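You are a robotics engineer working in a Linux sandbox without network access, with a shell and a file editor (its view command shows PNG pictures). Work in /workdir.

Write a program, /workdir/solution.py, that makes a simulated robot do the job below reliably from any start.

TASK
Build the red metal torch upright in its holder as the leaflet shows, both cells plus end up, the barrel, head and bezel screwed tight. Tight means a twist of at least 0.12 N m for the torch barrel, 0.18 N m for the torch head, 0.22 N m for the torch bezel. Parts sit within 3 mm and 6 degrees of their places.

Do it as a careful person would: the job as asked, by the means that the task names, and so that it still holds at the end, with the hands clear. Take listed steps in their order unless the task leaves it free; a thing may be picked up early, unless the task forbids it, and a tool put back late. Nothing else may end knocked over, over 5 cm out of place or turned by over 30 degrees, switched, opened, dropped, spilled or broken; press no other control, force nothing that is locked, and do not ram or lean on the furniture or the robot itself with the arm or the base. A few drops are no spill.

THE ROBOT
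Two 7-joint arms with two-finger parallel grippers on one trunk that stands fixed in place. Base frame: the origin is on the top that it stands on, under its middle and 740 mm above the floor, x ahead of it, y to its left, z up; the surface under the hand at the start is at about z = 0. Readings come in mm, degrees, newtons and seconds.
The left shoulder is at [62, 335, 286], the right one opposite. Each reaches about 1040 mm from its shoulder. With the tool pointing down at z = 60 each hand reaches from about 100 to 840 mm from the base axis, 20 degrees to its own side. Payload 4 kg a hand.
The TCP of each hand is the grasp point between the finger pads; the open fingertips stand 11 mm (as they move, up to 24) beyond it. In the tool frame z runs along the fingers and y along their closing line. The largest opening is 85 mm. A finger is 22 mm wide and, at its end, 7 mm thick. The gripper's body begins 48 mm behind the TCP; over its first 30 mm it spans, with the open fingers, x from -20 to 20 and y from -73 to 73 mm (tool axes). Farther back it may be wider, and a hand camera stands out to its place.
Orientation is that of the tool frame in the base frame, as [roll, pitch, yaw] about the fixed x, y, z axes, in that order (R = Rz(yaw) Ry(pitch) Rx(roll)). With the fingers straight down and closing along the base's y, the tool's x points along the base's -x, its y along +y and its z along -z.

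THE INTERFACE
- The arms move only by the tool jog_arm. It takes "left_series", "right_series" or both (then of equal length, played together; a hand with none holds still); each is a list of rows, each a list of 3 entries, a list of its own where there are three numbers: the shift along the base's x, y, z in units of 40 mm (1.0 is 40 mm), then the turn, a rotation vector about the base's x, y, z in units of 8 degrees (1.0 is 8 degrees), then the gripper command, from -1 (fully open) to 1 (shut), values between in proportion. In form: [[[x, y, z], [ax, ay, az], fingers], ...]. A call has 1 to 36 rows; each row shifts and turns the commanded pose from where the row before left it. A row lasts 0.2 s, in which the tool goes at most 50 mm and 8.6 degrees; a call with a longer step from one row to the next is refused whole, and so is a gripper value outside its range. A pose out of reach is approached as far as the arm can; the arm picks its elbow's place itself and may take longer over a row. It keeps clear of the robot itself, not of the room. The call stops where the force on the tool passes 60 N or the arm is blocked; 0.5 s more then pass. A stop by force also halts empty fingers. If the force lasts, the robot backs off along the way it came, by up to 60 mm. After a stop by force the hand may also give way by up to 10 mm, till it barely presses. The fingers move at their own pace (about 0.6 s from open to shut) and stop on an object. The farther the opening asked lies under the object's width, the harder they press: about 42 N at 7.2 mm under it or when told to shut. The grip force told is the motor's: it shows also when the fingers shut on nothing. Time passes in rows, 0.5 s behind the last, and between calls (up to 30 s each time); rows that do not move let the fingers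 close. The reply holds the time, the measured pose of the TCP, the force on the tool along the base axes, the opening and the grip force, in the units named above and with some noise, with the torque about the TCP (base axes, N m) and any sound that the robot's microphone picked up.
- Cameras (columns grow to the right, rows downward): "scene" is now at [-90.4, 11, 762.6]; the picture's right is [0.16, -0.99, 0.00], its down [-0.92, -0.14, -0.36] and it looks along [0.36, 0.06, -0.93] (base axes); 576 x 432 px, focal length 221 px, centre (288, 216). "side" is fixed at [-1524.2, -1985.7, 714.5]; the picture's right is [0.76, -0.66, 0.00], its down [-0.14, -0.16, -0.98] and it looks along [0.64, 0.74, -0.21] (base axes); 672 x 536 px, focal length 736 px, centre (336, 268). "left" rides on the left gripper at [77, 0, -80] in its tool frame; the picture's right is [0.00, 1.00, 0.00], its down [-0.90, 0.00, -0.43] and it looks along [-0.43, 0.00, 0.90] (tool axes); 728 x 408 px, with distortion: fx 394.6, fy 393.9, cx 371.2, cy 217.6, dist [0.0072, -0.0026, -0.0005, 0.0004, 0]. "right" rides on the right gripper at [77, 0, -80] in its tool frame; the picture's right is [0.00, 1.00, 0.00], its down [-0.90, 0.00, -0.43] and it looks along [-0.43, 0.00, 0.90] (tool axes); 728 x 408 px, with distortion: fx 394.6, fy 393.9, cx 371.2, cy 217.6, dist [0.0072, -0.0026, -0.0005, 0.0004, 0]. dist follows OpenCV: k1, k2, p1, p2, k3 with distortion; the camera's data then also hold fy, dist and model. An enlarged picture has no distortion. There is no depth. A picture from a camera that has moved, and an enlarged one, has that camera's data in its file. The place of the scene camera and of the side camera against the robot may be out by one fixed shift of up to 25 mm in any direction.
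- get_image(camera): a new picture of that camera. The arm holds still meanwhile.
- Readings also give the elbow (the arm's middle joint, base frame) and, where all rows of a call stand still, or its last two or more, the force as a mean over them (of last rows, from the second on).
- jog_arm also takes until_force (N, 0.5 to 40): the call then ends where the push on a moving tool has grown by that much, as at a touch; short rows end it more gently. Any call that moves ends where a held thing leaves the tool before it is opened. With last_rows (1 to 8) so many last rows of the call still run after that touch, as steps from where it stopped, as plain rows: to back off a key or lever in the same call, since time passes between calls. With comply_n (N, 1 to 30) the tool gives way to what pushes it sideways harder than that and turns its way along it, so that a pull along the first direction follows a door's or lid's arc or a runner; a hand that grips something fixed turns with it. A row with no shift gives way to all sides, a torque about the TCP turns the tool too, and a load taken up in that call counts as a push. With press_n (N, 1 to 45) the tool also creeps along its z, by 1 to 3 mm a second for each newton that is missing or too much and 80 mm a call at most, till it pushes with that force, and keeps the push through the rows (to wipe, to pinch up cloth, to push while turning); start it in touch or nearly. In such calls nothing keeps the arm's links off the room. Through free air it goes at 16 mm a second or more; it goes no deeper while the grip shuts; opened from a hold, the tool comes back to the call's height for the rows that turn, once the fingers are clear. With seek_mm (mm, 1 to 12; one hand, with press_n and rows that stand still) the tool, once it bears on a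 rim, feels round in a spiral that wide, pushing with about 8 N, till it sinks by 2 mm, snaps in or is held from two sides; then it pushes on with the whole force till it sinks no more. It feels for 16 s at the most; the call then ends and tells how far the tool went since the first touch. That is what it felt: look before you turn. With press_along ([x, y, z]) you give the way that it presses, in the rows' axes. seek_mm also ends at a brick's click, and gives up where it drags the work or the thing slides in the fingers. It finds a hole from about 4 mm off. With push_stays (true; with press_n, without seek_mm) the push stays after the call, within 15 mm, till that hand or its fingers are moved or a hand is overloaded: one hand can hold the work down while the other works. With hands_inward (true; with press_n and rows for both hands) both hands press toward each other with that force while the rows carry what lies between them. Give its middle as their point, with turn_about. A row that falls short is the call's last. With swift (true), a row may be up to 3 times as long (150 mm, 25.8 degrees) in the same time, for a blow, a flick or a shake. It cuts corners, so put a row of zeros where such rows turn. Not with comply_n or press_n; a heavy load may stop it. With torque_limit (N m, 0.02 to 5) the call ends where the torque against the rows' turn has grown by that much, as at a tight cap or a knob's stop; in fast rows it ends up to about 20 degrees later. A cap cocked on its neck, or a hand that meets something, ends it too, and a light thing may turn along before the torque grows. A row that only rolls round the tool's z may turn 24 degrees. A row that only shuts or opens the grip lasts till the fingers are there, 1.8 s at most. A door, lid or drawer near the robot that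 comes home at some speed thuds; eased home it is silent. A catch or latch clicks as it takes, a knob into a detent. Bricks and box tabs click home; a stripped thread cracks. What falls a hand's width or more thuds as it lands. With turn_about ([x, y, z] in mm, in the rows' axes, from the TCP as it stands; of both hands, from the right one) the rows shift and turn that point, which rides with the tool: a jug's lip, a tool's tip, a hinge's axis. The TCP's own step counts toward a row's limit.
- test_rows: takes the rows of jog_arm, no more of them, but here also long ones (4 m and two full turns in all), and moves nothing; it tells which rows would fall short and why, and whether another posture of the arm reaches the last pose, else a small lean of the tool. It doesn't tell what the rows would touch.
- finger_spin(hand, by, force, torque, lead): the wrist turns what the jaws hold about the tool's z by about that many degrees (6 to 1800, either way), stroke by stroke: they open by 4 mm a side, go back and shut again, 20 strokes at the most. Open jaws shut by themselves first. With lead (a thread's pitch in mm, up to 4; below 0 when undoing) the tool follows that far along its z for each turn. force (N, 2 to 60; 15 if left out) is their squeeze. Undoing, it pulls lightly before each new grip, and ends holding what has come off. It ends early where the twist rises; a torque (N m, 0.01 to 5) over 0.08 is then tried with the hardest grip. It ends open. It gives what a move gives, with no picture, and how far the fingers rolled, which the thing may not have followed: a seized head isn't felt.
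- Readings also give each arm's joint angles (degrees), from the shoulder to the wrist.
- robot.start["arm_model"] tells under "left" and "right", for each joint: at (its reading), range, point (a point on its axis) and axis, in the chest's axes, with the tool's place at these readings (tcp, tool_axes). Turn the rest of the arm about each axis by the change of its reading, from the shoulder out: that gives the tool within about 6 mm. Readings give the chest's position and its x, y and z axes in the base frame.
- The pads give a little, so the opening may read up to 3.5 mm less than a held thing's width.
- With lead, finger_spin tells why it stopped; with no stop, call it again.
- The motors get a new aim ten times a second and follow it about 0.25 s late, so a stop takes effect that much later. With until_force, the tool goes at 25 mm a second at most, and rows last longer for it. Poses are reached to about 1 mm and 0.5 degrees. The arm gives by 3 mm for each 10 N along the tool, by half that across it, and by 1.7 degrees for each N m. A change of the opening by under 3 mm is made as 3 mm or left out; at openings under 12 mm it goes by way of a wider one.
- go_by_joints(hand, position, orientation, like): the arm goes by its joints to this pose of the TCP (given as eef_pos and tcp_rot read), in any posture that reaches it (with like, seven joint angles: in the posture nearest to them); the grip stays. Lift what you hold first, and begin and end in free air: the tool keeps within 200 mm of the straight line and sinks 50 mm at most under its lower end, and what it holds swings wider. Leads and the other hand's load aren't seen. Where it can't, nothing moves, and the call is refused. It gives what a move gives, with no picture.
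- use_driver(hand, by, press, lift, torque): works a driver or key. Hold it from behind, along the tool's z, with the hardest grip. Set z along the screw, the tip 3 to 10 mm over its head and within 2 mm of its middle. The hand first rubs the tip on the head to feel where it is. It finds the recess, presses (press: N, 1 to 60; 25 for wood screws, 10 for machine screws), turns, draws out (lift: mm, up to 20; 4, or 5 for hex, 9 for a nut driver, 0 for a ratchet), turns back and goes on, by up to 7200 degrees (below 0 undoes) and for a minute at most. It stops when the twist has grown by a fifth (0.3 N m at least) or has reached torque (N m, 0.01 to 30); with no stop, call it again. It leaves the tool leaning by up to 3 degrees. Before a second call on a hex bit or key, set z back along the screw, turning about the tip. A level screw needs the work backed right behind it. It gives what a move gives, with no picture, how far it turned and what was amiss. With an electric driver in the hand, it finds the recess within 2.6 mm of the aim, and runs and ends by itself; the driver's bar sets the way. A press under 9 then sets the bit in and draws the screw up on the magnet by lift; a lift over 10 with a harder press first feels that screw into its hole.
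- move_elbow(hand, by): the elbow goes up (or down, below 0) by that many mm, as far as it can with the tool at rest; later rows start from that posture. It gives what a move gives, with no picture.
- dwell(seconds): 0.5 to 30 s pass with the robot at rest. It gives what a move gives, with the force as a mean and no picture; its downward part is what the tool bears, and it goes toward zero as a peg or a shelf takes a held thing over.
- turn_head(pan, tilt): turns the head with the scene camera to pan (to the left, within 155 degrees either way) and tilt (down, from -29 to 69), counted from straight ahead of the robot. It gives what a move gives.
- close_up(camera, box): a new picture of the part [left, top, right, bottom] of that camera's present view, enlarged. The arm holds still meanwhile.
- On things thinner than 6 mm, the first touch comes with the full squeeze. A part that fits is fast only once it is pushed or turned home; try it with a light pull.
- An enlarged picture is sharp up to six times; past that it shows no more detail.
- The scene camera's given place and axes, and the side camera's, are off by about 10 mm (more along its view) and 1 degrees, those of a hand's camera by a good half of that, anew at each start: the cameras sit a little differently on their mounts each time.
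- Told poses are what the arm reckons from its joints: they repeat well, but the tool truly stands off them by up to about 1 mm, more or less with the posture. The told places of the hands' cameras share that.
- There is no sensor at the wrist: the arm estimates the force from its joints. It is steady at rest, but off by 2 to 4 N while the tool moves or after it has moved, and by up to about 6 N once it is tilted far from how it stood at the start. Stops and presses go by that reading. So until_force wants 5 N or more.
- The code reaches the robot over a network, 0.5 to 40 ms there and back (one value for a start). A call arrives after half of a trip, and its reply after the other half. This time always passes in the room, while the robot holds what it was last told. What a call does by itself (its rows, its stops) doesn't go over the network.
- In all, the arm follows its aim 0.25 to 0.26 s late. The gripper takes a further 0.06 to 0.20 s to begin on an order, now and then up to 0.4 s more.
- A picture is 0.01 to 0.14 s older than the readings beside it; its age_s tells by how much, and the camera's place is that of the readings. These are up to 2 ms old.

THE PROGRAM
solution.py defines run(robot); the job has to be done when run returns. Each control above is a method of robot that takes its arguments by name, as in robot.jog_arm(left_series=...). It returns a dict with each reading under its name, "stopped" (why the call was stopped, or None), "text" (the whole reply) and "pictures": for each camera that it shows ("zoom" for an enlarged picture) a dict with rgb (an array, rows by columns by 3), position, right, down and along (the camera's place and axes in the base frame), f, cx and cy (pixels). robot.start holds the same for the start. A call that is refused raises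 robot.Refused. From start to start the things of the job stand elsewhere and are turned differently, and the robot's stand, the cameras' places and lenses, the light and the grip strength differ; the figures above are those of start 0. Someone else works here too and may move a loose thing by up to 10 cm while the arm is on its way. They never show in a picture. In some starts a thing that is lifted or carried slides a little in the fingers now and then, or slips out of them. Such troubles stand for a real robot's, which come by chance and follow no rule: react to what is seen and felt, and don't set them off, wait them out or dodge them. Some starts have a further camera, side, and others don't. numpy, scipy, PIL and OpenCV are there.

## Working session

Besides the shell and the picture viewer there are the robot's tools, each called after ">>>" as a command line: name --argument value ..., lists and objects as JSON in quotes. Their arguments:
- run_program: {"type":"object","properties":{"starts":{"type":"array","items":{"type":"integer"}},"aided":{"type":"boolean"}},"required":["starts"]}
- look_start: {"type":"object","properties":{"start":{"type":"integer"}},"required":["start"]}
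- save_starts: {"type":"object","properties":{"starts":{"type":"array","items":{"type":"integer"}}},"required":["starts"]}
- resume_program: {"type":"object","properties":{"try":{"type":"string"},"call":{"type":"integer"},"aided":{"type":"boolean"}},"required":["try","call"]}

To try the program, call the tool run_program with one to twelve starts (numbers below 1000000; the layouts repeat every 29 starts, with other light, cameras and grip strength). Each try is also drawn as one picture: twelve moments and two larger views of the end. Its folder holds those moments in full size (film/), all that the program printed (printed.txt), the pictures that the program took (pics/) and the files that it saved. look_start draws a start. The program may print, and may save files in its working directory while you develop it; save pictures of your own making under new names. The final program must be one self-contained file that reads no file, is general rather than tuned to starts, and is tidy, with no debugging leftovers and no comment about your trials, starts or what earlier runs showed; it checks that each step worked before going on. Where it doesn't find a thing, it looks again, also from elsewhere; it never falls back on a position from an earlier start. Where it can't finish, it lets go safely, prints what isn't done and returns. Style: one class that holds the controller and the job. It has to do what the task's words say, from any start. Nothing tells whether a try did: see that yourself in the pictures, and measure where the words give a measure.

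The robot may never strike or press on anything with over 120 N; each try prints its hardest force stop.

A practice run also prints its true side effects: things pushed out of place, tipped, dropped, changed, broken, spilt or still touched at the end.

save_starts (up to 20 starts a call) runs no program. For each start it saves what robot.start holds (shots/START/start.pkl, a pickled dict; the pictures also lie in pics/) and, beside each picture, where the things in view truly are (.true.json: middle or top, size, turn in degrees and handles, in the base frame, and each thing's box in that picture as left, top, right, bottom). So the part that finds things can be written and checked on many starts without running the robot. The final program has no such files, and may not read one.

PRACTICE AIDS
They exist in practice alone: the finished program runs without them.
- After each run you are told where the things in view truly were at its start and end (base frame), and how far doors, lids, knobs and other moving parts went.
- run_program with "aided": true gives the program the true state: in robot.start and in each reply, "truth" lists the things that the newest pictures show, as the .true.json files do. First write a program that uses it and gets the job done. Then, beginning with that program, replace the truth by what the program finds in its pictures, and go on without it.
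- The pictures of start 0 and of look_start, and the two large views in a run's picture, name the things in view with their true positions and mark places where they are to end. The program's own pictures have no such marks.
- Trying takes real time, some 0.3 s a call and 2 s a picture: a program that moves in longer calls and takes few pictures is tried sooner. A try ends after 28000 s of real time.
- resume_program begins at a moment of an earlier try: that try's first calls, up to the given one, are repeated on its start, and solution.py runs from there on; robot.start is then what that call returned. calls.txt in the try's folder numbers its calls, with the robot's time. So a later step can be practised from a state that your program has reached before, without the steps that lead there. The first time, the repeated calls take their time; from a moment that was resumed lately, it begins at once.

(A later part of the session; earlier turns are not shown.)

```bash
cd /workdir/dev; cat p3b_grip.py p4_ctl.py
```

```text
# ---------------------------------------------------------------- how the parts are gripped

GRIP_HEIGHT = {"cap": 15.5, "barrel": 86, "cell": 39, "led": 4.5, "head": 21, "reflector": 18, "lens": 3.5, "bezel": 4}


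def upright(thing):
    return thing.R[2, 2] > 0.95


def grips_on(thing):
    """Grips, best first, with the tool tilted from the part's axis; the tool's point 'pad' is on that axis at 'height'."""
    tip, grips = tip_length(WIDTH[thing.name] - 2), []
    if upright(thing):
        for tilt in (0, 12, 24, 36, 48, -12, -24, -36):
            lean = np.sin(np.radians(tilt))
            x = -np.clip(25 * lean, -6, 6)
            grips.append(Record(tilt=tilt, pad=np.array([x, 0, tip]), cost=1.5 * abs(tilt) + 20 * (tilt < 0),
                                height=GRIP_HEIGHT[thing.name] + (11 - abs(x)) * abs(lean)))
    else:
        for tilt, share, floor in zip(*grid((40, 55, 70, 90, 110, 130, -55, -70, -90, -110), (0.6, 0.75, 0.4), (3, 8))):
            lean, level = np.abs([np.sin(np.radians(tilt)), np.cos(np.radians(tilt))])
            depth = max(4, (WIDTH[thing.name] / 2 - floor - 11 * level) / lean)
            grips.append(Record(tilt=tilt, pad=np.array([0, 0, tip - depth]), height=share * HEIGHT[thing.name],
                                cost=abs(abs(tilt) - 55) / 2 + 10 * (tilt < 0) + 200 * abs(share - 0.6) + 6 * floor))
    return sorted(grips, key=lambda grip: grip.cost)


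def azimuths(thing, grip):
    """The sides of the part from which it can be gripped."""
    if not upright(thing):
        return np.array([0.0 if grip.tilt > 0 else 180.0])
    return np.arange(30.0, 390, 60 if thing.name == "cap" else 15)


def tool_poses(thing, grip, sides):
    R = thing.R @ tool_frame(sides, grip.tilt)
    return thing.at + grip.height * thing.R[:, 2] - R @ grip.pad, R


def into_frame(p, R, thing):
    return changed(thing, at=R.T @ (thing.at - p), R=R.T @ thing.R)


def out_of_frame(p, R, thing):
    return changed(thing, at=p + R @ thing.at, R=R @ thing.R)


def filling(thing):
    """Balls (x, y, z, radius) along the thing's axis."""
    radius, height = RADIUS[thing.name], HEIGHT[thing.name]
    end = min(0.7 * radius / height, 0.5)
    return np.array([[*on_axis(thing, share), radius] for share in np.linspace(end, 1 - end, int(height / radius) + 1)])


def level_heading(R):
    """The level direction toward the camera's side of a tool that closes level."""
    return unit(np.cross(UP, R[..., 1]))


# ---------------------------------------------------------------- the job

class TorchJob:
    def __init__(self, robot):
        self.robot = robot
        self.state = robot.start
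        self.rng = np.random.default_rng(0)
        self.arms = {h: arm_from(robot.start["arm_model"][h], np.array(robot.start["chest position"])) for h in HANDS}
        self.opening = {h: 85.0 for h in HANDS}
        self.load = {h: None for h in HANDS}
        self.lens, self.correction, self.calibrated = {}, {h: np.zeros(6) for h in HANDS}, set()
        for hand in HANDS:
            lens, (p, R) = picture_from(robot.start["pictures"][hand]), self.pose(hand)
            lens.at, lens.axes = R.T @ (lens.at - p), R.T @ lens.axes
            self.lens[hand] = lens
        self.fixed = list(MAST)
        for arm in self.arms.values():
            x, y, z = arm.shoulder
            self.fixed += [cylinder((x, y, 0), (x, y, z), 48), cylinder((x - 36, y, 0), (x - 36, y, 110), 32)]
        self.room = None
        self.bulk = None
        self.views = []
        self.leaflets = []
        self.things = []

    # ------------------------------------------------------------ readings and moves

    def call(self, control, **arguments):
        reply = getattr(self.robot, control)(**arguments)
        if "left_eef_pos" in reply:
            self.state = reply
        return reply

    def pose(self, hand):
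        return (np.array(self.state[hand + "_eef_pos"], float),
                Rotation.from_euler("xyz", self.state[hand + "_tcp_rot"], degrees=True).as_matrix())

    def joints(self, hand):
        return np.array(self.state[hand + "_joint angles"], float)

    def width(self, hand):
        return float(self.state[hand + "_grip_width"])

    def jog(self, hand, steps, **options):
        """Plays (shift, turn) steps; returns why the arm stopped early, or None."""
        fingers = float(np.clip(1 - self.opening[hand] / 42.5, -1, 1))
        rows = [[[float(v) / 40 for v in shift], [float(v) / 8 for v in turn], fingers] for shift, turn in steps]
        for first in range(0, len(rows), 36):
            stopped = self.call("jog_arm", **{hand + "_series": rows[first:first + 36]}, **options)["stopped"]
            if stopped:
                return stopped
        return None

    def move(self, hand, p, R=None, step=20.0, **options):
        """A straight move of the TCP, in rows of at most step."""
        at, frame = self.pose(hand)
        turn = Rotation.from_matrix((frame if R is None else R) @ frame.T).as_rotvec(degrees=True)
        n = int(max(1, np.ceil(np.linalg.norm(p - at) / step), np.ceil(np.linalg.norm(turn) / 6)))
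        return self.jog(hand, [((p - at) / n, turn / n)] * n, **options)

    def set_fingers(self, hand, opening):
        self.opening[hand] = float(np.clip(opening, 0, 85))
        self.jog(hand, [(np.zeros(3), np.zeros(3))])

    # ------------------------------------------------------------ keeping clear

    def robot_balls(self, hand, q=None, width=None):
        """Balls (x, y, z, radius) that fill this arm and its hand."""
        p, R, points, _ = forward(self.arms[hand], self.joints(hand) if q is None else q)
        width = self.width(hand) if width is None else width
        tool, (centres, radii) = np.vstack([finger_balls(width), body_balls(width)]), link_balls(points)
        return np.vstack([np.c_[tool[:, :3] @ R[0].T + p, tool[:, 3]], np.c_[centres[0], radii]])

    def screens(self, hand, q=None, width=None):
        """Balls for all of the robot that may stand between this hand's camera (or the head's) and the bench."""
        balls = [np.c_[c[:3] + np.linspace(-1, 1, int(2.5 * c[6] / c[7]) + 2)[:, None] * max(c[6] - c[7] / 2, 0) * c[3:6],
                       np.full(int(2.5 * c[6] / c[7]) + 2, 1.05 * c[7])] for c in self.fixed if c[7] < 100]
        for h in HANDS:
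            own = self.robot_balls(h, q, width) if h == hand else self.robot_balls(h)
            balls.append(np.delete(own, len(finger_balls(0)), 0) if h == hand else own)
        return np.vstack(balls)

    def solids(self, skip=()):
        return [c for thing in self.things if not any(thing is s for s in skip) for c in thing_cylinders(thing)]

    def room_distance(self, points):
        """Distance to the walls and to the bulky things on the bench."""
        low, high = self.room
        walls = np.minimum(points[..., :2] - low, high - points[..., :2]).min(-1)
        if self.bulk is None:
            return np.minimum(walls, points[..., 2] - TALLEST)
        index = np.round((points - BENCH[0, 0]) / [CELL, CELL, 2 * CELL]).astype(int)
        index = np.clip(index, 0, np.array(self.bulk.shape) - 1)
        above = np.maximum(points[..., 2] - (self.bulk.shape[2] - 1) * 2 * CELL, 0)
        bulk = self.bulk[index[..., 0], index[..., 1], index[..., 2]] + above
        return np.min([walls, bulk] + [leaflet_distance(points, leaflet) + 3 for leaflet in self.leaflets], 0)

    def clearance(self, hand, q, width, touch=(), load=None):
        """The room to spare round the arm in each posture (below 0: too close). Fingers may be at things in touch."""
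        spare = np.full(len(q), -1e3)
        good = ~np.isnan(q[:, 0])
        if not good.any():
            return spare
        p, R, points, _ = forward(self.arms[hand], q[good])

        def placed(balls):
            return np.float32(p[:, None] + balls[:, :3] @ R.transpose(0, 2, 1)), balls[:, 3]

        def gap(a, ra, b, rb):
            return (np.linalg.norm(a[:, :, None] - b[:, None], axis=-1) - ra[:, None] - rb).min((1, 2))

        (body, rb), (links, rl) = placed(body_balls(width)), link_balls(points)
        tips, rt = placed(finger_balls(width) if load is None else np.vstack([finger_balls(width), load]))
        other = self.robot_balls(HANDS[hand == "left"])[len(finger_balls(0)):]
        links, upper = np.float32(links), slice(0, 5)
        gaps = [gap(body, rb, links[:, upper], rl[upper]) - 15, gap(tips, rt, links[:, upper], rl[upper]) - 15,
                gap(body[:, [0, 8, 14]], rb[[0, 8, 14]], links[:, 7:12], rl[7:12]) - 20]
        for centres, radii, reserve, solids, floor in ((tips, rt, 1, self.solids(touch), 50 if touch else 0),
                                                       (body, rb, 4, self.solids(), 0),
                                                       (links[:, 3:], rl[3:], 12, self.solids(), 0)):
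            near = np.minimum(cylinder_distance(centres, solids), self.room_distance(centres) - 3)
            near = np.minimum(near, cylinder_distance(centres, self.fixed) - 10)
            gaps += [(np.minimum(near, centres[..., 2] + floor) - radii).min(1) - reserve,
                     gap(centres, radii, np.float32(other[None, :, :3]), other[:, 3]) - 25]
        spare[good] = np.min(gaps, 0)
        return spare

    def route(self, hand, goal):
        """Postures from the present one to the goal with clear straight lines in joint space between them."""
        arm, start, width = self.arms[hand], self.joints(hand), self.width(hand)
        load = self.load_balls(hand)
        ends = np.array([start, goal])
        at_ends = self.clearance(hand, ends, width, load=load)

        def clear(a, b):
            line = np.linspace(a, b, int(np.abs((b - a) * [1, 1, 1, 1, 0.7, 0.7, 0.3]).max() / 1.5) + 2)
            from_ends = np.abs(line[:, None] - ends).max(2)
            need = np.minimum(12, (np.minimum(at_ends, 12) - 2 + 0.4 * from_ends).min(1))
            return (self.clearance(hand, line, width, load=load) >= need).all()

        if clear(start, goal):
            return [goal]
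        p, R, _, _ = forward(arm, ends)
        raised, nodes = ends, [ends]
        for height in (50, 100, 170, 250):
            raised = follow(arm, raised, p + height * UP, R, 5)
            nodes.append(raised)
        for spread in (15, 35):
            share = self.rng.random((60, 1))
            between = start + share * (goal - start) + self.rng.normal(0, spread, (60, 7)) - [0, 15, 0, 10, 0, 0, 0]
            nodes.append(np.clip(between, arm.low + 10, arm.high - 10))
            spots = np.vstack(nodes)
            spots = spots[(np.arange(len(spots)) < 2) | (self.clearance(hand, spots, width, load=load) > 12)]
            cost = np.linalg.norm((spots[:, None] - spots) * [1, 1, 1, 1, 0.6, 0.6, 0.3], axis=2) + 15
            queue, reached = [(0.0, 0.0, [0])], set()
            for _ in range(1500):
                if not queue:
                    break
                _, so_far, path = heapq.heappop(queue)
                last = path[-1]
                if last in reached or (last and not clear(spots[path[-2]], spots[last])):
                    continue
                if last == 1:
                    return list(spots[path[1:]])
                reached.add(last)
                for k in set(range(len(spots))) - reached:
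                    heapq.heappush(queue, (so_far + cost[last, k] + cost[k, 1], so_far + cost[last, k], path + [k]))
        raise Setback("no clear way for the %s arm" % hand)

    def travel(self, hand, goal):
        """Takes the arm through free air to this posture, in pieces that are nearly straight for the tool too."""
        arm = self.arms[hand]
        if np.abs(goal - self.joints(hand)).max() < 0.5:
            return
        for target in self.route(hand, goal):
            start = self.joints(hand)
            ends = forward(arm, np.linspace(start, target, 3))[0]
            pieces = int(np.sqrt(np.linalg.norm(ends[1] - (ends[0] + ends[2]) / 2) / 35)) + 1
            for q in np.linspace(start, target, pieces + 1)[1:]:
                p, R, _, _ = forward(arm, q)
                try:
                    reply = self.call("go_by_joints", hand=hand, position=p[0].tolist(), like=q.tolist(),
                                      orientation=Rotation.from_matrix(R[0]).as_euler("xyz", degrees=True).tolist())
                except self.robot.Refused as refusal:
                    raise Setback("the %s arm cannot go there: %s" % (hand, refusal))
                if reply["stopped"]:
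                    raise Setback("the %s arm was stopped: %s" % (hand, reply["stopped"]))

    def travel_to_any(self, hand, goals):
        """Travels to the first of these postures that can be reached; returns its index."""
        for index, goal in enumerate(goals[:5]):
            try:
                self.travel(hand, goal)
                return index
            except Setback as setback:
                print(setback)
                if self.load[hand] and not self.holding(hand):
                    raise
        raise Setback("the %s arm reaches none of the poses" % hand)

    def park(self, hand):
        """Stands the arm up over its own base, above the other arm's work."""
        if self.joints(hand)[3] > 40 or self.pose(hand)[0][2] < 800:
            roll = float(np.clip(self.joints(hand)[6], -120, 120))
            self.travel_to_any(hand, [np.array([0, -lean, 0, 32, 0, 95, roll], float) for lean in (8, 2, 14)])

    def take_turn(self, hand):
        """Gives the bench to this hand."""
        self.park(HANDS[hand == "left"])

    # ------------------------------------------------------------ cameras

    def camera_at(self, hand, p, R):
        """The hand's camera with the tool at this pose."""
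        lens = self.lens[hand]
        return shifted_camera(changed(lens, at=p + R @ lens.at, axes=R @ lens.axes), self.correction[hand])

    def corrected(self, picture):
        """The picture with the camera where it is now known to sit."""
        camera = shifted_camera(picture.told, self.correction[picture.hand])
        return changed(picture, at=camera.at, axes=camera.axes)

    def snap(self, hand, point=None, radius=None):
        """A picture from the hand's camera: all of its view, or enlarged round a point."""
        if point is None:
            shot = self.call("get_image", camera=hand)["pictures"][hand]
        else:
            camera = self.camera_at(hand, *self.pose(hand))
            size = np.array(camera.rgb.shape[1::-1])
            half = size * np.clip(1.1 * camera.focal[1] * radius / ((point - camera.at) @ camera.axes[:, 2]) / size[1],
                                  1 / 12, 0.45)
            middle = np.clip(project(camera, point), half, size - half)
            box = np.r_[np.ceil(middle - half), np.floor(middle + half)].astype(int).tolist()
            shot = self.call("close_up", camera=hand, box=box)["pictures"]["zoom"]
        told = picture_from(shot)
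        return self.corrected(changed(told, told=told, hand=hand, screens=self.screens(hand)))

    # ------------------------------------------------------------ the bench

    def find_room(self):
        """The arms keep over the bench or where the robot already stood, for walls may adjoin it."""
        self.call("turn_head", pan=0, tilt=69)
        mat = np.zeros(BENCH.shape[:2], bool)
        for shot in (self.robot.start["pictures"]["scene"], self.call("get_image", camera="scene")["pictures"]["scene"]):
            picture = picture_from(shot)
            pixels, t = project(picture, BENCH), tints(picture.rgb)
            mat |= is_mat(sample(t - mat_tint(picture.rgb), pixels)) & in_frame(picture, pixels)
        self.stood = np.vstack([self.robot_balls(h) for h in HANDS] + [[*MAST[2][:3], 70]])
        self.set_room(mat, 15)

    def set_room(self, mat, doubt):
        seen = BENCH[cv2.morphologyEx(np.uint8(mat), cv2.MORPH_OPEN, disc(3)) > 0][:, :2]
        self.bench = np.percentile(seen, [0.3, 99.7], axis=0)
        low = np.minimum(self.bench[0] + doubt, (self.stood[:, :2] - self.stood[:, 3:]).min(0) - 16)
        high = np.maximum(self.bench[1] - doubt, (self.stood[:, :2] + self.stood[:, 3:]).max(0) + 16)
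        self.room = (low, high)

    def lookouts(self, hand, heights=(430, 520), count=500):
        """Random clear postures from which the hand's camera looks down on the bench."""
        side = np.sign(self.arms[hand].shoulder[1])
        eye = np.c_[self.rng.uniform(-60, 480, count), side * self.rng.uniform(-150, 800, count),
                    self.rng.uniform(*heights, count)]
        R = tool_frame(self.rng.uniform(-180, 180, count), self.rng.uniform(5, 35, count))
        q = inverse(self.arms[hand], eye - R @ self.lens[hand].at, R, self.rng.normal(0, 12, count))
        return q[self.clearance(hand, q, 85) > 15]

    def cover(self, hand, spots, wanted, enough):
        """Yields pictures from lookouts, chosen one by one to show as much as possible of what is still wanted."""
        self.take_turn(hand)
        self.set_fingers(hand, 85)
        q = self.lookouts(hand)
        shown = np.zeros((len(q), len(spots)), bool)
        for k, (p, R) in enumerate(zip(*forward(self.arms[hand], q)[:2])):
            camera = self.camera_at(hand, p, R)
            steep = unit(camera.at - spots)[:, 2] > 0.8
            shown[k] = in_frame(camera, project(camera, spots), 25) & steep
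            shown[k, shown[k]] = ~screened(camera.at, spots[shown[k]], self.screens(hand, q[k], 85) + [0, 0, 0, 8])
        while len(q):
            gain = shown @ wanted
            k = np.argmax(gain / (1 + np.abs(q - self.joints(hand)).max(1) / 500))
            if gain[k] < enough:
                return
            try:
                self.travel(hand, q[k])
            except Setback as setback:
                print(setback)
            else:
                wanted[shown[k]] *= 0.25
                yield self.snap(hand)
            q, shown = np.delete(q, k, 0), np.delete(shown, k, 0)

    def survey(self):
        """Looks over the bench with both hands' cameras."""
        x, y = grid(np.arange(max(self.bench[0, 0], -80), min(self.bench[1, 0], 440), 30),
                    np.arange(max(self.bench[0, 1], -720), min(self.bench[1, 1], 820), 30))
        spots = np.c_[x, y, 0 * x]
        spots = spots[cylinder_distance(spots + 20 * UP, self.fixed) > 15]
        wanted = np.ones(len(spots))
        for hand in HANDS:
            own = np.sign(self.arms[hand].shoulder[1]) * spots[:, 1] > -30
            mine = wanted * own if hand == HANDS[0] else wanted
            for picture in self.cover(hand, spots, mine, 22):
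                self.views.append(picture)
            wanted = np.where(own, mine, wanted)

    def take_stock(self):
        """Finds the leaflets, the parts and whatever else stands on the bench in the survey's pictures."""
        pictures = [self.corrected(picture) for picture in self.views]
        shown, bare, paper = np.array([bench_view(picture) for picture in pictures]).swapaxes(0, 1)
        self.set_room(bare.any(0), 0)
        count = np.maximum(shown.sum(0), 1)
        self.leaflets = [leaflet for leaflet in find_leaflets(bare.sum(0) / count, paper.sum(0) / count)
                         if self.on_bench(leaflet.at + 40 * leaflet.R[:, 0], 0)]
        backs = [(leaflet.at + LEAFLET.deep * leaflet.R[:, 0])[:2] for leaflet in self.leaflets]
        self.bench = np.percentile(np.vstack([self.bench, *backs]), [0, 100], axis=0)
        self.things = []
        for thing in self.plausible(gather(pictures, AS_LAID_OUT)):
            if len(self.named(thing.name)) < 1 + (thing.name == "cell") and not self.taken(thing):
                self.things.append(thing)
        for barrel in self.named("barrel"):
            if upright(barrel) and any(apart(barrel, peg) < 22 for peg in self.named("peg")):
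                barrel.at[2] = 8
        self.map_bulk(pictures, shown, bare)

    def on_bench(self, points, margin):
        return ((points[..., :2] > self.bench[0] + margin) & (points[..., :2] < self.bench[1] - margin)).all(-1)

    def named(self, name):
        return [thing for thing in self.things if thing.name == name]

    def plausible(self, things):
        return [thing for thing in things if thing.fit > 0.3 and self.on_bench(thing.at, 0)
                and cylinder_distance(on_axis(thing, 0.5), self.fixed) > 0
                and all(leaflet_distance(thing.at * [1, 1, 0], leaflet) > 0 for leaflet in self.leaflets)]

    def taken(self, thing):
        """Whether a known thing is already where this one seems to be. The barrel may be on the peg."""
        return any(apart(thing, other) < 22 and {thing.name, other.name} != {"barrel", "peg"} for other in self.things)

    def map_bulk(self, pictures, shown, bare):
        """Carves the room that other things take up: every ray that ends on the mat or on a known part is free."""
        free = np.zeros(BENCH.shape[:2] + (len(LEVELS) + 1,), bool)
        free[..., -1] = True
        known = np.vstack([filling(thing) for thing in self.things] + [[0, 0, -100, 0]]) + [0, 0, 0, 9]
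        for picture, seen, through in zip(pictures, shown, bare.copy()):
            through[seen] |= screened(picture.at, BENCH[seen], known)
            through = cv2.morphologyEx(np.uint8(through), cv2.MORPH_CLOSE, disc(1))
            eye = (picture.at - BENCH[0, 0])[1::-1] / CELL
            for k, z in enumerate(LEVELS[LEVELS < picture.at[2] - 60]):
                scale = 1 - z / picture.at[2]
                shrink = np.c_[scale * np.eye(2), (1 - scale) * eye]
                free[..., k] |= cv2.warpAffine(through, shrink, through.shape[::-1], flags=cv2.INTER_NEAREST) > 0
        foot = self.on_bench(BENCH, 12) & ~free[..., 0] & (cylinder_distance(BENCH + 20 * UP, self.fixed) > 25)
        mapped = np.zeros_like(foot)
        for leaflet in self.leaflets:
            back, along, _ = np.moveaxis((BENCH - leaflet.at) @ leaflet.R, -1, 0)
            mapped |= (back > -60) & (np.abs(along) < LEAFLET.half + np.where(back < 40, 50, 8))
        tall = cv2.dilate(cv2.morphologyEx(np.uint8(foot & ~mapped), cv2.MORPH_OPEN, disc(28 / CELL)), disc(40 / CELL))
        low = cv2.dilate(cv2.morphologyEx(np.uint8(foot & shown.any(0)), cv2.MORPH_OPEN, disc(12 / CELL)), disc(2))
        height = np.where(mapped, 0, np.maximum(tall * TALLEST, low * 60.0))
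        taken = ~free & (np.r_[LEVELS, TALLEST] < height[..., None])
        self.bulk = np.float32(ndimage.distance_transform_edt(~taken, (CELL, CELL, 2 * CELL))) - CELL

    def vantages(self, hand, point, radius, distance, tilts=(-5, 35), count=400):
        """Clear postures, nearest first, from which the hand's camera has a free view of a ball round the point."""
        lens, width = self.lens[hand], self.width(hand)
        R = tool_frame(self.rng.uniform(-180, 180, count), self.rng.uniform(*tilts, count))
        sight = unit(np.c_[self.rng.uniform(-0.25, 0.25, count), self.rng.uniform(-0.25, 0.1, count), np.ones(count)])
        reach = self.rng.uniform(*distance, count)[:, None]
        p = point - np.einsum("nij,nj->ni", R, lens.at + reach * sight @ lens.axes.T)
        q = inverse(self.arms[hand], p, R, self.rng.normal(0, 15, count))
        q = q[self.clearance(hand, q, width, load=self.load_balls(hand)) > 12]
        q = q[np.argsort(np.abs(q - self.joints(hand)).max(1))]
        return np.array([posture for posture in q if self.sees(hand, posture, width, point, radius)]).reshape(-1, 7)

    def sees(self, hand, q, width, point, radius):
        p, R, _, _ = forward(self.arms[hand], q)
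        camera = self.camera_at(hand, p[0], R[0])
        rim = point + radius * np.array([(0, 0), (1, 0), (0, 1), (-1, 0), (0, -1)]) @ camera.axes[:, :2].T
        return in_frame(camera, project(camera, rim), 8).all() and not screened(
            camera.at, rim, self.screens(hand, q, width)).any()
```

```bash
cd /workdir/dev; cat p5_man.py x_dev.py x_mech1.py lib.py
```

```text
    # ------------------------------------------------------------ measuring

    def calibrate(self, hand, thing):
        """Finds how the hand's camera really sits, from views of one thing from all round it."""
        sigma = [10, 10, 0.01, 0.01, 0.01, 5 if PIECES[thing.name][0].sides or not upright(thing) else 0.01]
        middle, radius = on_axis(thing, 0.7), min(span(thing.name), 45) + 8
        others = [other for other in self.things if other is not thing]
        pictures, taken = [], []
        for tilts, distance in (((0, 30), (170, 230)), ((-30, 0), (150, 220)), ((10, 45), (130, 170)),
                                ((-30, 10), (130, 180)), ((-10, 30), (130, 300))):
            q = self.vantages(hand, middle, radius, distance, tilts, 700)
            if not len(q):
                q = self.vantages(hand, middle, radius, (130, 300), (-30, 50), 1500)
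            across = forward(self.arms[hand], q)[1][:, :, 1]
            alike = (across @ np.array(taken).T).max(1) if taken else 0
            self.travel_to_any(hand, q[np.argsort(alike + np.abs(q - self.joints(hand)).max(1) / 250)])
            taken.append(self.pose(hand)[1][:, 1])
            pictures.append(self.snap(hand, middle, radius + 8))
        for search in (9, 2):
            fits = [fit_edges(self.corrected(picture), thing, [8, 8, 4, 0.3, 0.3, sigma[5]], search, others=others)
                    for picture in pictures]
            sightings = [(picture, fit.match) for picture, fit in zip(pictures, fits) if fit.fit > 0.5]
            if len(sightings) < 3:
                raise Setback("the %s is not clear enough in the %s hand's pictures" % (thing.name, hand))
            self.correction[hand], found = adjust_camera(thing, sigma, sightings)
            thing.at, thing.R = found.at, found.R
        self.calibrated.add(hand)
        return pictures

    def held(self, hand):
        return out_of_frame(*self.pose(hand), self.load[hand])

    def measure(self, hand, thing, search=4):
        """The thing's pose as an enlarged picture from here shows it."""
        picture = self.snap(hand, on_axis(thing, 0.7), min(span(thing.name), 60) + search + 3)
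        others = [other for other in self.things if other is not thing and np.linalg.norm(other.at - thing.at) < 200]
        others += [self.held(hand)] if self.load[hand] else []
        spin = 5 if PIECES[thing.name][0].sides or not upright(thing) else 0.01
        for reach in (search, 0):
            thing = fit_edges(picture, thing, [5, 5, 0.6, 0.01, 0.01, spin], reach, others=others)
        self.last = picture
        return thing

    # ------------------------------------------------------------ planning grips

    def descent_room(self, hand, q, low, R, hover, opening, touch, load):
        """The room to spare as the hand goes from each posture to hover above low, and then straight down."""
        arm = self.arms[hand]
        spare, over = np.full(len(q), 1e3), low + hover[:, None] * UP
        start = forward(arm, np.nan_to_num(q))[0]
        for p, carrying in ((over, load), (low, None), ((low + over) / 2, None), ((start + over) / 2, load),
                            ((3 * low + over) / 4, None), ((start + 3 * over) / 4, load)):
            q = follow(arm, np.where(spare[:, None] > 0, q, np.nan), p, R)
            spare = np.minimum(spare, self.clearance(hand, q, opening, touch, carrying))
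        return spare

    def approaches(self, hand, grip, thing, hovers, opening, touch, look=True):
        """Ways to bring the hand down to its grip on the thing, each from a posture that looks at it."""
        arm = self.arms[hand]
        sides, swivel, hover = grid(azimuths(thing, grip), (0, -25, 25, -50, 50), hovers)
        low, R = tool_poses(thing, grip, sides)
        load, heading = filling(into_frame(low[0], R[0], thing)), level_heading(R)
        high = low + (max(hovers) + 15) * UP
        eye = high + R @ self.lens[hand].at - on_axis(thing, 1 if upright(thing) else 0.5)
        lean = np.degrees(np.arctan2((R[:, :, 2] * heading).sum(1), -R[:, 2, 2]))
        back = (eye * heading).sum(1) - eye[:, 2] * np.tan(np.radians(np.clip(0, 12 - lean, 20 - lean)))
        q = inverse(arm, high - look * np.clip(back, -60, 80)[:, None] * heading, R, swivel)
        spare = self.clearance(hand, q, opening, touch[:1], load) - 4
        keep = spare > 0
        q, swivel, hover = q[keep], swivel[keep], hover[keep]
        if not len(q):
            return []
        spare = np.minimum(spare[keep], self.descent_room(hand, q, low[keep], R[keep], hover, opening, touch, load))
        cost = (np.maximum(8 - spare, 0) * 4 + np.maximum(15 - joint_room(arm, q), 0) + np.abs(swivel) / 5
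                + (max(hovers) - hover) / 4)
        return [Record(q=q[k], cost=cost[k], hover=hover[k], opening=opening) for k in np.flatnonzero(spare > 0)]

    def plan_carry(self, thing, goals, touch=()):
        """The best hand, grip and approaches to take the thing to one of the goals, on what is in touch or on the bench."""
        best, width, lifts = None, WIDTH[thing.name], (60,) if thing.at[2] > 4 and upright(thing) else (60, 20)
        for grip in grips_on(thing):
            for hand in HANDS if best is None or grip.cost + 20 < best.cost else ():
                picks = next(filter(None, (self.approaches(hand, grip, thing, lifts, width + gap, [thing])
                                           for gap in (14, 7))), [])
                for goal in goals if picks else ():
                    hover = max([on_axis(t, 1)[2] - goal.at[2] for t in touch], default=25) + 12
                    puts = self.approaches(hand, grip, goal, [hover], width + 7, [thing, *touch], bool(touch))
                    for pick in picks if puts else ():
                        costs = [put.cost + np.abs(put.q - pick.q).max() / 8 for put in puts]
                        cost = (grip.cost + pick.cost + min(costs) + np.abs(pick.q - self.joints(hand)).max() / 12
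                                + 3 * (width + 14 - pick.opening) + getattr(goal, "cost", 0))
                        if best is None or cost < best.cost:
                            best = Record(cost=cost, hand=hand, grip=grip, pick=pick, goal=goal,
                                          puts=[puts[k] for k in np.argsort(costs)])
                    if puts:
                        break
        return best

    def free_places(self, thing, room):
        """Places on the bench with this much room round them, well apart, the handiest for the work first."""
        places = BENCH[::4, ::4].reshape(-1, 3)
        places = places[self.on_bench(places, room + 30) & (places[:, 0] > 0) & (places[:, 0] < 440)]
        near = np.minimum(cylinder_distance(places + 5 * UP, self.solids([thing]) + self.fixed),
                          self.room_distance(places + 5 * UP) - 25)
        shoulders = np.array([arm.shoulder[:2] for arm in self.arms.values()])
        awkward = [np.maximum(np.abs(np.linalg.norm(points[..., None, :2] - shoulders, axis=-1) - 460) - 120, 0)
                   for points in (places, self.holder.at)]
        cost = ((awkward[0] + awkward[1]).min(1) + np.linalg.norm(places - self.holder.at, axis=1) / 5
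                - np.minimum(near, room + 40) + np.maximum(150 - cylinder_distance(places, self.fixed), 0))
        chosen = []
        for place in places[near > room][np.argsort(cost[near > room])]:
            if len(chosen) < 8 and all(np.linalg.norm(place - other) > 70 for other in chosen):
                chosen.append(place)
        return chosen

    def plan_halfway(self, thing, seat, touch):
        """A carry that leaves the thing on the bench where it is easier to take on from."""
        name, others = thing.name, self.things
        stands = [resting(name, 0, 0, place) for place in self.free_places(thing, RADIUS[name] + 25)]
        try:
            self.things = [other for other in others if other is not thing]
            stands = [stand for stand in stands if self.plan_carry(stand, [seat], touch)][:4]
        finally:
            self.things = others
        plan = self.plan_carry(thing, stands)
        if plan is None and not upright(thing):
            lies = [resting(name, 90, spin, place) for place in self.free_places(thing, span(name) + 15)[:3]
                    for spin in range(0, 360, 45)]
            plan = self.plan_carry(thing, [lie for lie in lies if self.plan_carry(lie, stands[:2])][:6])
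        return plan

    # ------------------------------------------------------------ taking and putting

    def settle(self, hand, p, R):
        """Moves straight to the pose and corrects what is left."""
        for _ in range(4):
            if self.move(hand, p, R, 15):
                raise Setback("the %s hand met something" % hand)
            at, frame = self.pose(hand)
            if np.linalg.norm(at - p) < 0.2 and Rotation.from_matrix(R @ frame.T).magnitude() < 0.003:
                return

    def lower(self, hand, depth, force=6.0, step=1.0):
        """Goes straight down till the hand meets something; returns whether it did."""
        n = int(np.ceil(depth / step))
        return bool(self.jog(hand, [(-depth / n * UP, np.zeros(3))] * n, until_force=force))

    def rise(self, hand, height):
        self.move(hand, self.pose(hand)[0] + height * UP, step=12)

    def load_balls(self, hand):
        return filling(self.load[hand]) if self.load[hand] else None

    def holding(self, hand):
        return abs(self.width(hand) - WIDTH[self.load[hand].name] + 1) < 3.5

    def take(self, thing, plan):
        hand, grip = plan.hand, plan.grip
        self.set_fingers(hand, plan.pick.opening)
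        self.travel(hand, plan.pick.q)
        seen = self.measure(hand, thing, 8)
        log('measured', thing.name, seen.at - thing.at, seen.fit); keep(self.last, [seen])
        thing.at, thing.R = seen.at * [1, 1, 0] + thing.at * UP, seen.R
        places, frames = tool_poses(thing, grip, azimuths(thing, grip))
        k = np.argmax((frames * self.pose(hand)[1]).sum((1, 2)))
        p, R = places[k], frames[k]
        self.move(hand, p + plan.pick.rise * UP, R)
        self.settle(hand, p + 35 * UP, R)
        if self.lower(hand, 35, 8, 4):
            raise Setback("the fingers met something on their way to the %s" % thing.name)
        self.settle(hand, p, R)
        self.set_fingers(hand, WIDTH[thing.name] - 9)
        self.load[hand] = into_frame(*self.pose(hand), thing)
        self.things = [other for other in self.things if other is not thing]
        log('gripped', self.width(hand), self.state[hand + '_grasp_force'], self.load[hand].at, self.state[hand + '_wrist_force'])
        self.view_load(hand)
        self.rise(hand, plan.pick.rise)
        self.view_load(hand)

    def view_load(self, hand):
        thing, (p, R) = self.held(hand), self.pose(hand)
        picture = self.snap(hand, on_axis(thing, 0.7), min(span(thing.name), 60) + 8)
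        seen = fit_edges(picture, thing, [3, 3, 1, 0.3, 2, 0.3], 2, R)
        log('  in hand', into_frame(p, R, seen).at - self.load[hand].at,
            Rotation.from_matrix(R.T @ seen.R @ thing.R.T @ R).as_rotvec(degrees=True), '%.2f' % seen.fit, self.width(hand))
        keep(picture, [seen])
        return seen

    def aligned(self, hand, goal):
        """The tool pose nearest to the present one that has the held part at the goal."""
        R, local = self.pose(hand)[1], self.load[hand]
        spins = goal.R @ turns(UP, np.arange(0, 360, 60 if local.name == "cap" else 0.5)) @ local.R.T
        R = spins[np.argmax((spins * R).sum((1, 2)))]
        return goal.at - R @ local.at, R


# ---- dev hooks
import pickle as _pk, time as _tm, traceback as _tb, zlib as _zl, base64 as _b64
np.set_printoptions(precision=2, suppress=True, linewidth=170)
_LOG = open('log.txt', 'w'); _J = Record(job=None, calls=0, kept=0)
def log(*a):
    _LOG.write('[%d %.0f] ' % (_J.calls, _J.job.state['clock'] if _J.job else 0) + ' '.join(('%.2f' % x if isinstance(x, float) else str(x)) for x in a) + '\n'); _LOG.flush()
_print = print
def print(*a):
    log('PRINT', *a)
def dump(name, obj):
    _pk.dump(obj, open(name + '.pkl', 'wb'))
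def keep(picture, things, tag=''):
    _J.kept += 1
    dump('k%03d' % _J.kept, (picture, things, _J.calls, tag))
_call = TorchJob.call
def _counted(self, control, **a):
    _J.job = self; _J.calls += 1
    r = _call(self, control, **a); _J.reply = r
    if 'truth' in r: _J.truth = r['truth']
    return r
TorchJob.call = _counted
def checkpoint(j, label, **extra):
    d = {k: v for k, v in vars(j).items() if k not in ('robot', 'views', 'last')}
    d['bulk'] = j.bulk <= -CELL; d['state'] = {k: v for k, v in j.state.items() if k != 'pictures'}
    d['lens'] = {h: changed(l, rgb=0 * l.rgb) for h, l in j.lens.items()}
    open('cp_%s.txt' % label, 'w').write('CHECKPOINT = %r\n' % _b64.b64encode(_zl.compress(_pk.dumps((d, extra, _J.calls)))))
    log('checkpoint', label)
def restore(robot):
    d, extra, _J.calls = _pk.loads(_zl.decompress(_b64.b64decode(CHECKPOINT)))
    j = TorchJob.__new__(TorchJob); vars(j).update(d); j.robot = robot; j.views = []; _J.job = j
    j.bulk = np.float32(ndimage.distance_transform_edt(~j.bulk, (CELL, CELL, 2 * CELL))) - CELL
    return j, Record(**extra)
SHORT={'barrel peg':'peg','led holder':'led','round cell':'cell','round lens':'lens','tail cap':'cap','torch barrel':'barrel','torch bezel':'bezel','torch head':'head','wide reflector':'reflector','holder':'holder'}
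def from_truth(t):
    n=SHORT[t['name']]; c=np.array(t['centre'],float); R=turns(UP,t.get('yaw',0)+(30 if n=='cap' else 0))
    if t.get('tilt',0)>45:
        R=R@turns([0,1,0],t['tilt']); return Record(name=n,at=c-HEIGHT[n]/2*R[:,2],R=R)
    return Record(name=n,at=c*[1,1,0]+UP*t['foot_top_z'][0],R=R)
def rd(j, h):
    s = j.state
    return 'p %s F %s T %s w %.1f' % (np.array(s[h + '_eef_pos']), np.array(s[h + '_wrist_force']), np.array(s[h + '_ft_torque']), s[h + '_grip_width'])
def put(j, plan, target, rise, depth):
    h = plan.hand
    j.travel_to_any(h, [w.q for w in plan.puts])
    j.view_load(h)
    goal = plan.goal
    if target is not None:
        seen = j.measure(h, target, 3); keep(j.last, [seen]); log('target', target.name, seen.at - target.at, seen.fit)
        goal = changed(goal, at=seen.at * [1, 1, 0] + goal.at * UP, R=seen.R if target.name == 'holder' else goal.R)
    p, R = j.aligned(h, goal)
    j.move(h, p + rise * UP, R)
    j.settle(h, p + depth * UP, R)
    log('above', rd(j, h))
    met = j.lower(h, depth + 6)
    log('lowered', met, rd(j, h), 'foot', j.held(h).at, _J.reply['stopped'])
    return goal
def release(j, h):
    t = j.held(h); j.load[h] = None
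    j.set_fingers(h, WIDTH[t.name] + 8); log('released', rd(j, h))
    j.things.append(t); j.rise(h, 60); return t
def run(robot):
    j = TorchJob(robot)
    try:
        j.things = [from_truth(t) for t in robot.start['truth'] if t['name'] in SHORT]
        holder = thing_at('holder', (174, -25, 0)); j.things.append(holder)
        T = {t.name: t for t in j.things}
        j.find_room()
        for h in HANDS: j.move(h, j.pose(h)[0] + 90 * UP, step=30)
        j.survey(); j.map_bulk()
        for h in ('right', 'left'):
            j.take_turn(h); dump('cal_' + h, j.calibrate(h, holder)); log('calibrated', h, j.correction[h], holder.at)
        t0 = _tm.time()
        plan = j.plan_carry(T['cap'], [changed(holder, name='cap', at=holder.at + 8 * UP)], [holder], 40)
        log('plan', plan.hand, plan.grip, plan.cost, _tm.time() - t0)
        j.take_turn(plan.hand); j.take(T['cap'], plan); put(j, plan, holder, 40, 18); cap = release(j, plan.hand)
        x, y = grid(np.arange(100, 360, 20), np.arange(-300, 300, 20)); S = np.c_[x, y, 0 * x + 8]
        room = np.minimum(cylinder_distance(S, j.solids([T['barrel']]) + j.fixed), j.room_distance(S) - 30)
        S = S[room > 40]; S = S[np.argsort(np.linalg.norm(S - holder.at, axis=1))][:40:8]
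        t0 = _tm.time()
        plan = j.plan_carry(T['barrel'], [thing_at('barrel', s * [1, 1, 0]) for s in S], [], 40, False)
        log('plan', plan.hand, plan.grip, plan.goal.at, plan.cost, _tm.time() - t0)
        j.take_turn(plan.hand); j.take(T['barrel'], plan); put(j, plan, None, 40, 6); barrel = release(j, plan.hand)
        barrel.at[2] = 0; barrel.R = np.eye(3)
        plan = j.plan_carry(barrel, [thing_at('barrel', holder.at + 39 * UP)], [holder, cap], 30)
        log('plan', plan.hand, plan.grip, plan.goal.at, plan.cost)
        j.take_turn(plan.hand); j.take(barrel, plan); put(j, plan, cap, 30, 5)
        checkpoint(j, 'barrel', h=plan.hand, holder=holder, cap=cap, T=T)
        h = plan.hand
        j.call('get_image', camera='side')
        for k in range(3):
            r = j.call('finger_spin', hand=h, by=360, lead=1.5, torque=0.2); log(r['text'][:600]); log(rd(j, h))
        j.call('get_image', camera=h)
    except Exception:
        log(_tb.format_exc())
import glob, pickle, sys, time
open('/tmp/all.py','w').write(''.join(open(f).read() for f in sorted(glob.glob('/workdir/dev/p[0-9]*.py'))))
exec(compile(open('/tmp/all.py').read(),'/tmp/all.py','exec'))
sys.path.insert(0,'/workdir/dev'); import geo, os
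if os.path.exists('/tmp/a.png'): os.remove('/tmp/a.png')
def log(*a): pass
def keep(*a): pass
np.set_printoptions(precision=2, suppress=True, linewidth=170)
def corrected(told,c): return Record(**{**vars(told),'told':told,'at':told.at+told.axes@c[:3],'axes':told.axes@Rotation.from_rotvec(c[3:],degrees=True).as_matrix()})
def recorrect(p,c):
    q=Record(**vars(p)); k=corrected(p.told,np.array(c,float)); q.at=k.at;q.axes=k.axes; return q
def back(p,uv,z):
    d=np.c_[(uv-p.centre)/p.focal,np.ones(len(uv))]@p.axes.T
    return p.at+d*((z-p.at[2])/d[:,2:])
def hcat(ims,f,cols=None):
    cols=cols or len(ims); H=max(i.shape[0] for i in ims);W=max(i.shape[1] for i in ims)
    ims=[np.pad(i,((0,H-i.shape[0]+2),(0,W-i.shape[1]+2),(0,0))) for i in ims]
    while len(ims)%cols: ims.append(ims[0]*0)
    cv2.imwrite(f,np.vstack([np.hstack(ims[k:k+cols]) for k in range(0,len(ims),cols)])[:,:,::-1])
def plane(p,O,U,V,ur,vr,s,g=5,gamma=.6):
    O,U,V=map(lambda a:np.array(a,float),(O,U,V))
    u,v=np.meshgrid(np.arange(ur[0],ur[1],s),np.arange(vr[1],vr[0],-s))
    im=sample(p.rgb,project(p,O+u[...,None]*U+v[...,None]*V))
    im=(255*(im/255.)**gamma).astype(np.uint8); ov=im.copy()
    for a in np.arange(np.ceil(ur[0]/g)*g,ur[1],g): x=int(round((a-ur[0])/s)); cv2.line(ov,(x,0),(x,im.shape[0]),(255,0,255),1)
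    for a in np.arange(np.ceil(vr[0]/g)*g,vr[1],g): y=int(round((vr[1]-a)/s)); cv2.line(ov,(0,y),(im.shape[1],y),(255,0,255),1)
    im=cv2.addWeighted(im,.7,ov,.3,0)
    for a in np.arange(np.ceil(ur[0]/g/2)*g*2,ur[1],g*2): cv2.putText(im,'%d'%a,(int((a-ur[0])/s)-8,10),0,.35,(255,255,0))
    for a in np.arange(np.ceil(vr[0]/g/2)*g*2,vr[1],g*2): cv2.putText(im,'%d'%a,(0,int((vr[1]-a)/s)+3),0,.35,(255,255,0))
    return im
SHORT={'barrel peg':'peg','led holder':'led','round cell':'cell','round lens':'lens','tail cap':'cap','torch barrel':'barrel','torch bezel':'bezel','torch head':'head','wide reflector':'reflector','holder':'holder'}
def from_truth(t,name=None):
    n=SHORT[name or t['name']]; c=np.array(t['centre'],float); R=turns(UP,t.get('yaw',0)+(30 if n=='cap' else 0))
    R2=R@turns([0,1,0],t.get('tilt',0))
    if t.get('tilt',0)>45: return Record(name=n,at=c-HEIGHT[n]/2*R2[:,2],R=R2)
    return Record(name=n,at=c*[1,1,0]+(UP*8 if n=='barrel' else 0),R=R)
def overlay(p,things,crop=True,size=400,others=()):
    im=(255*(p.rgb/255.)**.7).astype(np.uint8); U=[]
    for t in things:
        P,_=edges(t,p,others); uv=project(p,P@t.R.T+t.at); U.append(uv)
    if crop:
        uv=np.vstack(U); c=(uv.max(0)+uv.min(0))/2; s=size/((uv.max(0)-uv.min(0)).max()*1.25)
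        im=cv2.warpAffine(im,np.c_[s*np.eye(2),size/2-s*c],(size,size),flags=cv2.INTER_CUBIC); U=[s*(u-c)+size/2 for u in U]
    for uv in U:
        for u,v in uv: cv2.circle(im,(int(u*16),int(v*16)),14,(255,0,255),-1,cv2.LINE_AA,4)
    if things and hasattr(things[0],'fit'): cv2.putText(im,'%s %.2f'%(things[0].name,things[0].fit),(3,14),0,.5,(255,255,0))
    return im
DATA={9:'008_start9',14:'007_start14',8:'007_start8',2:'007_start2',**{s:'010_start%d'%s for s in (0,3,11,15,17,21,23,27)}}
def views(s):
    v=pickle.load(open(f'/workdir/runs/{DATA[s]}/views.pkl','rb')); return v if isinstance(v,list) else v[0]
def true_things(s):
    T=[from_truth(t) for t in geo.truth(s) if t['name'] in SHORT]
    sh={8:400,17:600,27:300,15:50,12:400,26:400}
    return T
HOLDER={9:(175,-20),14:(175,-320),8:(175,380),2:(175,-20),0:(175,-20),3:(175,-20),11:(175,-20),15:(175,30),17:(175,580),21:(125,20),23:(175,-320),27:(175,280)}
def true_things(s):
    return [from_truth(t) for t in geo.truth(s) if t['name'] in SHORT]+[thing_at('holder',(*HOLDER[s],0))]
def show(p,found):
    im=p.rgb.copy()
    for t in found:
        P,_=edges(t,p); uv=project(p,P@t.R.T+t.at)
        for u in uv[::3]: cv2.circle(im,tuple(int(a) for a in u),0,(255,0,255),-1)
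        u=project(p,on_axis(t,1)); cv2.putText(im,'%s %.1f %d'%(t.name,t.fit,t.score/100),(int(u[0])+10,int(u[1])-16),0,.4,(255,255,0))
    return im
def job(s):
    j=TorchJob(Record(start=geo.start(s))); j.stood=np.vstack([j.robot_balls(h) for h in HANDS]+[[*MAST[2][:3],70]]); j.views=views(s); return j
def plan_view(j,T=()):
    H=((j.bulk<=-CELL)*(np.arange(j.bulk.shape[2])+1)).max(2)*8
    im=cv2.applyColorMap(np.uint8(H*.9),cv2.COLORMAP_JET)[:,:,::-1].copy(); im[H==0]=(30,90,60)
    for l in j.leaflets: im[leaflet_distance(BENCH+UP,l)<0]=200
    im[cylinder_distance(BENCH+UP*5,j.fixed)<0]=0
    im[cylinder_distance(BENCH+UP*6,j.solids())<0]=(255,255,0)
    px=lambda p:(int((p[1]+1000)/4),int((p[0]+360)/4))
    cv2.rectangle(im,px(j.room[0]),px(j.room[1]),(255,0,255)); return im[::-1,::-1].copy()
```

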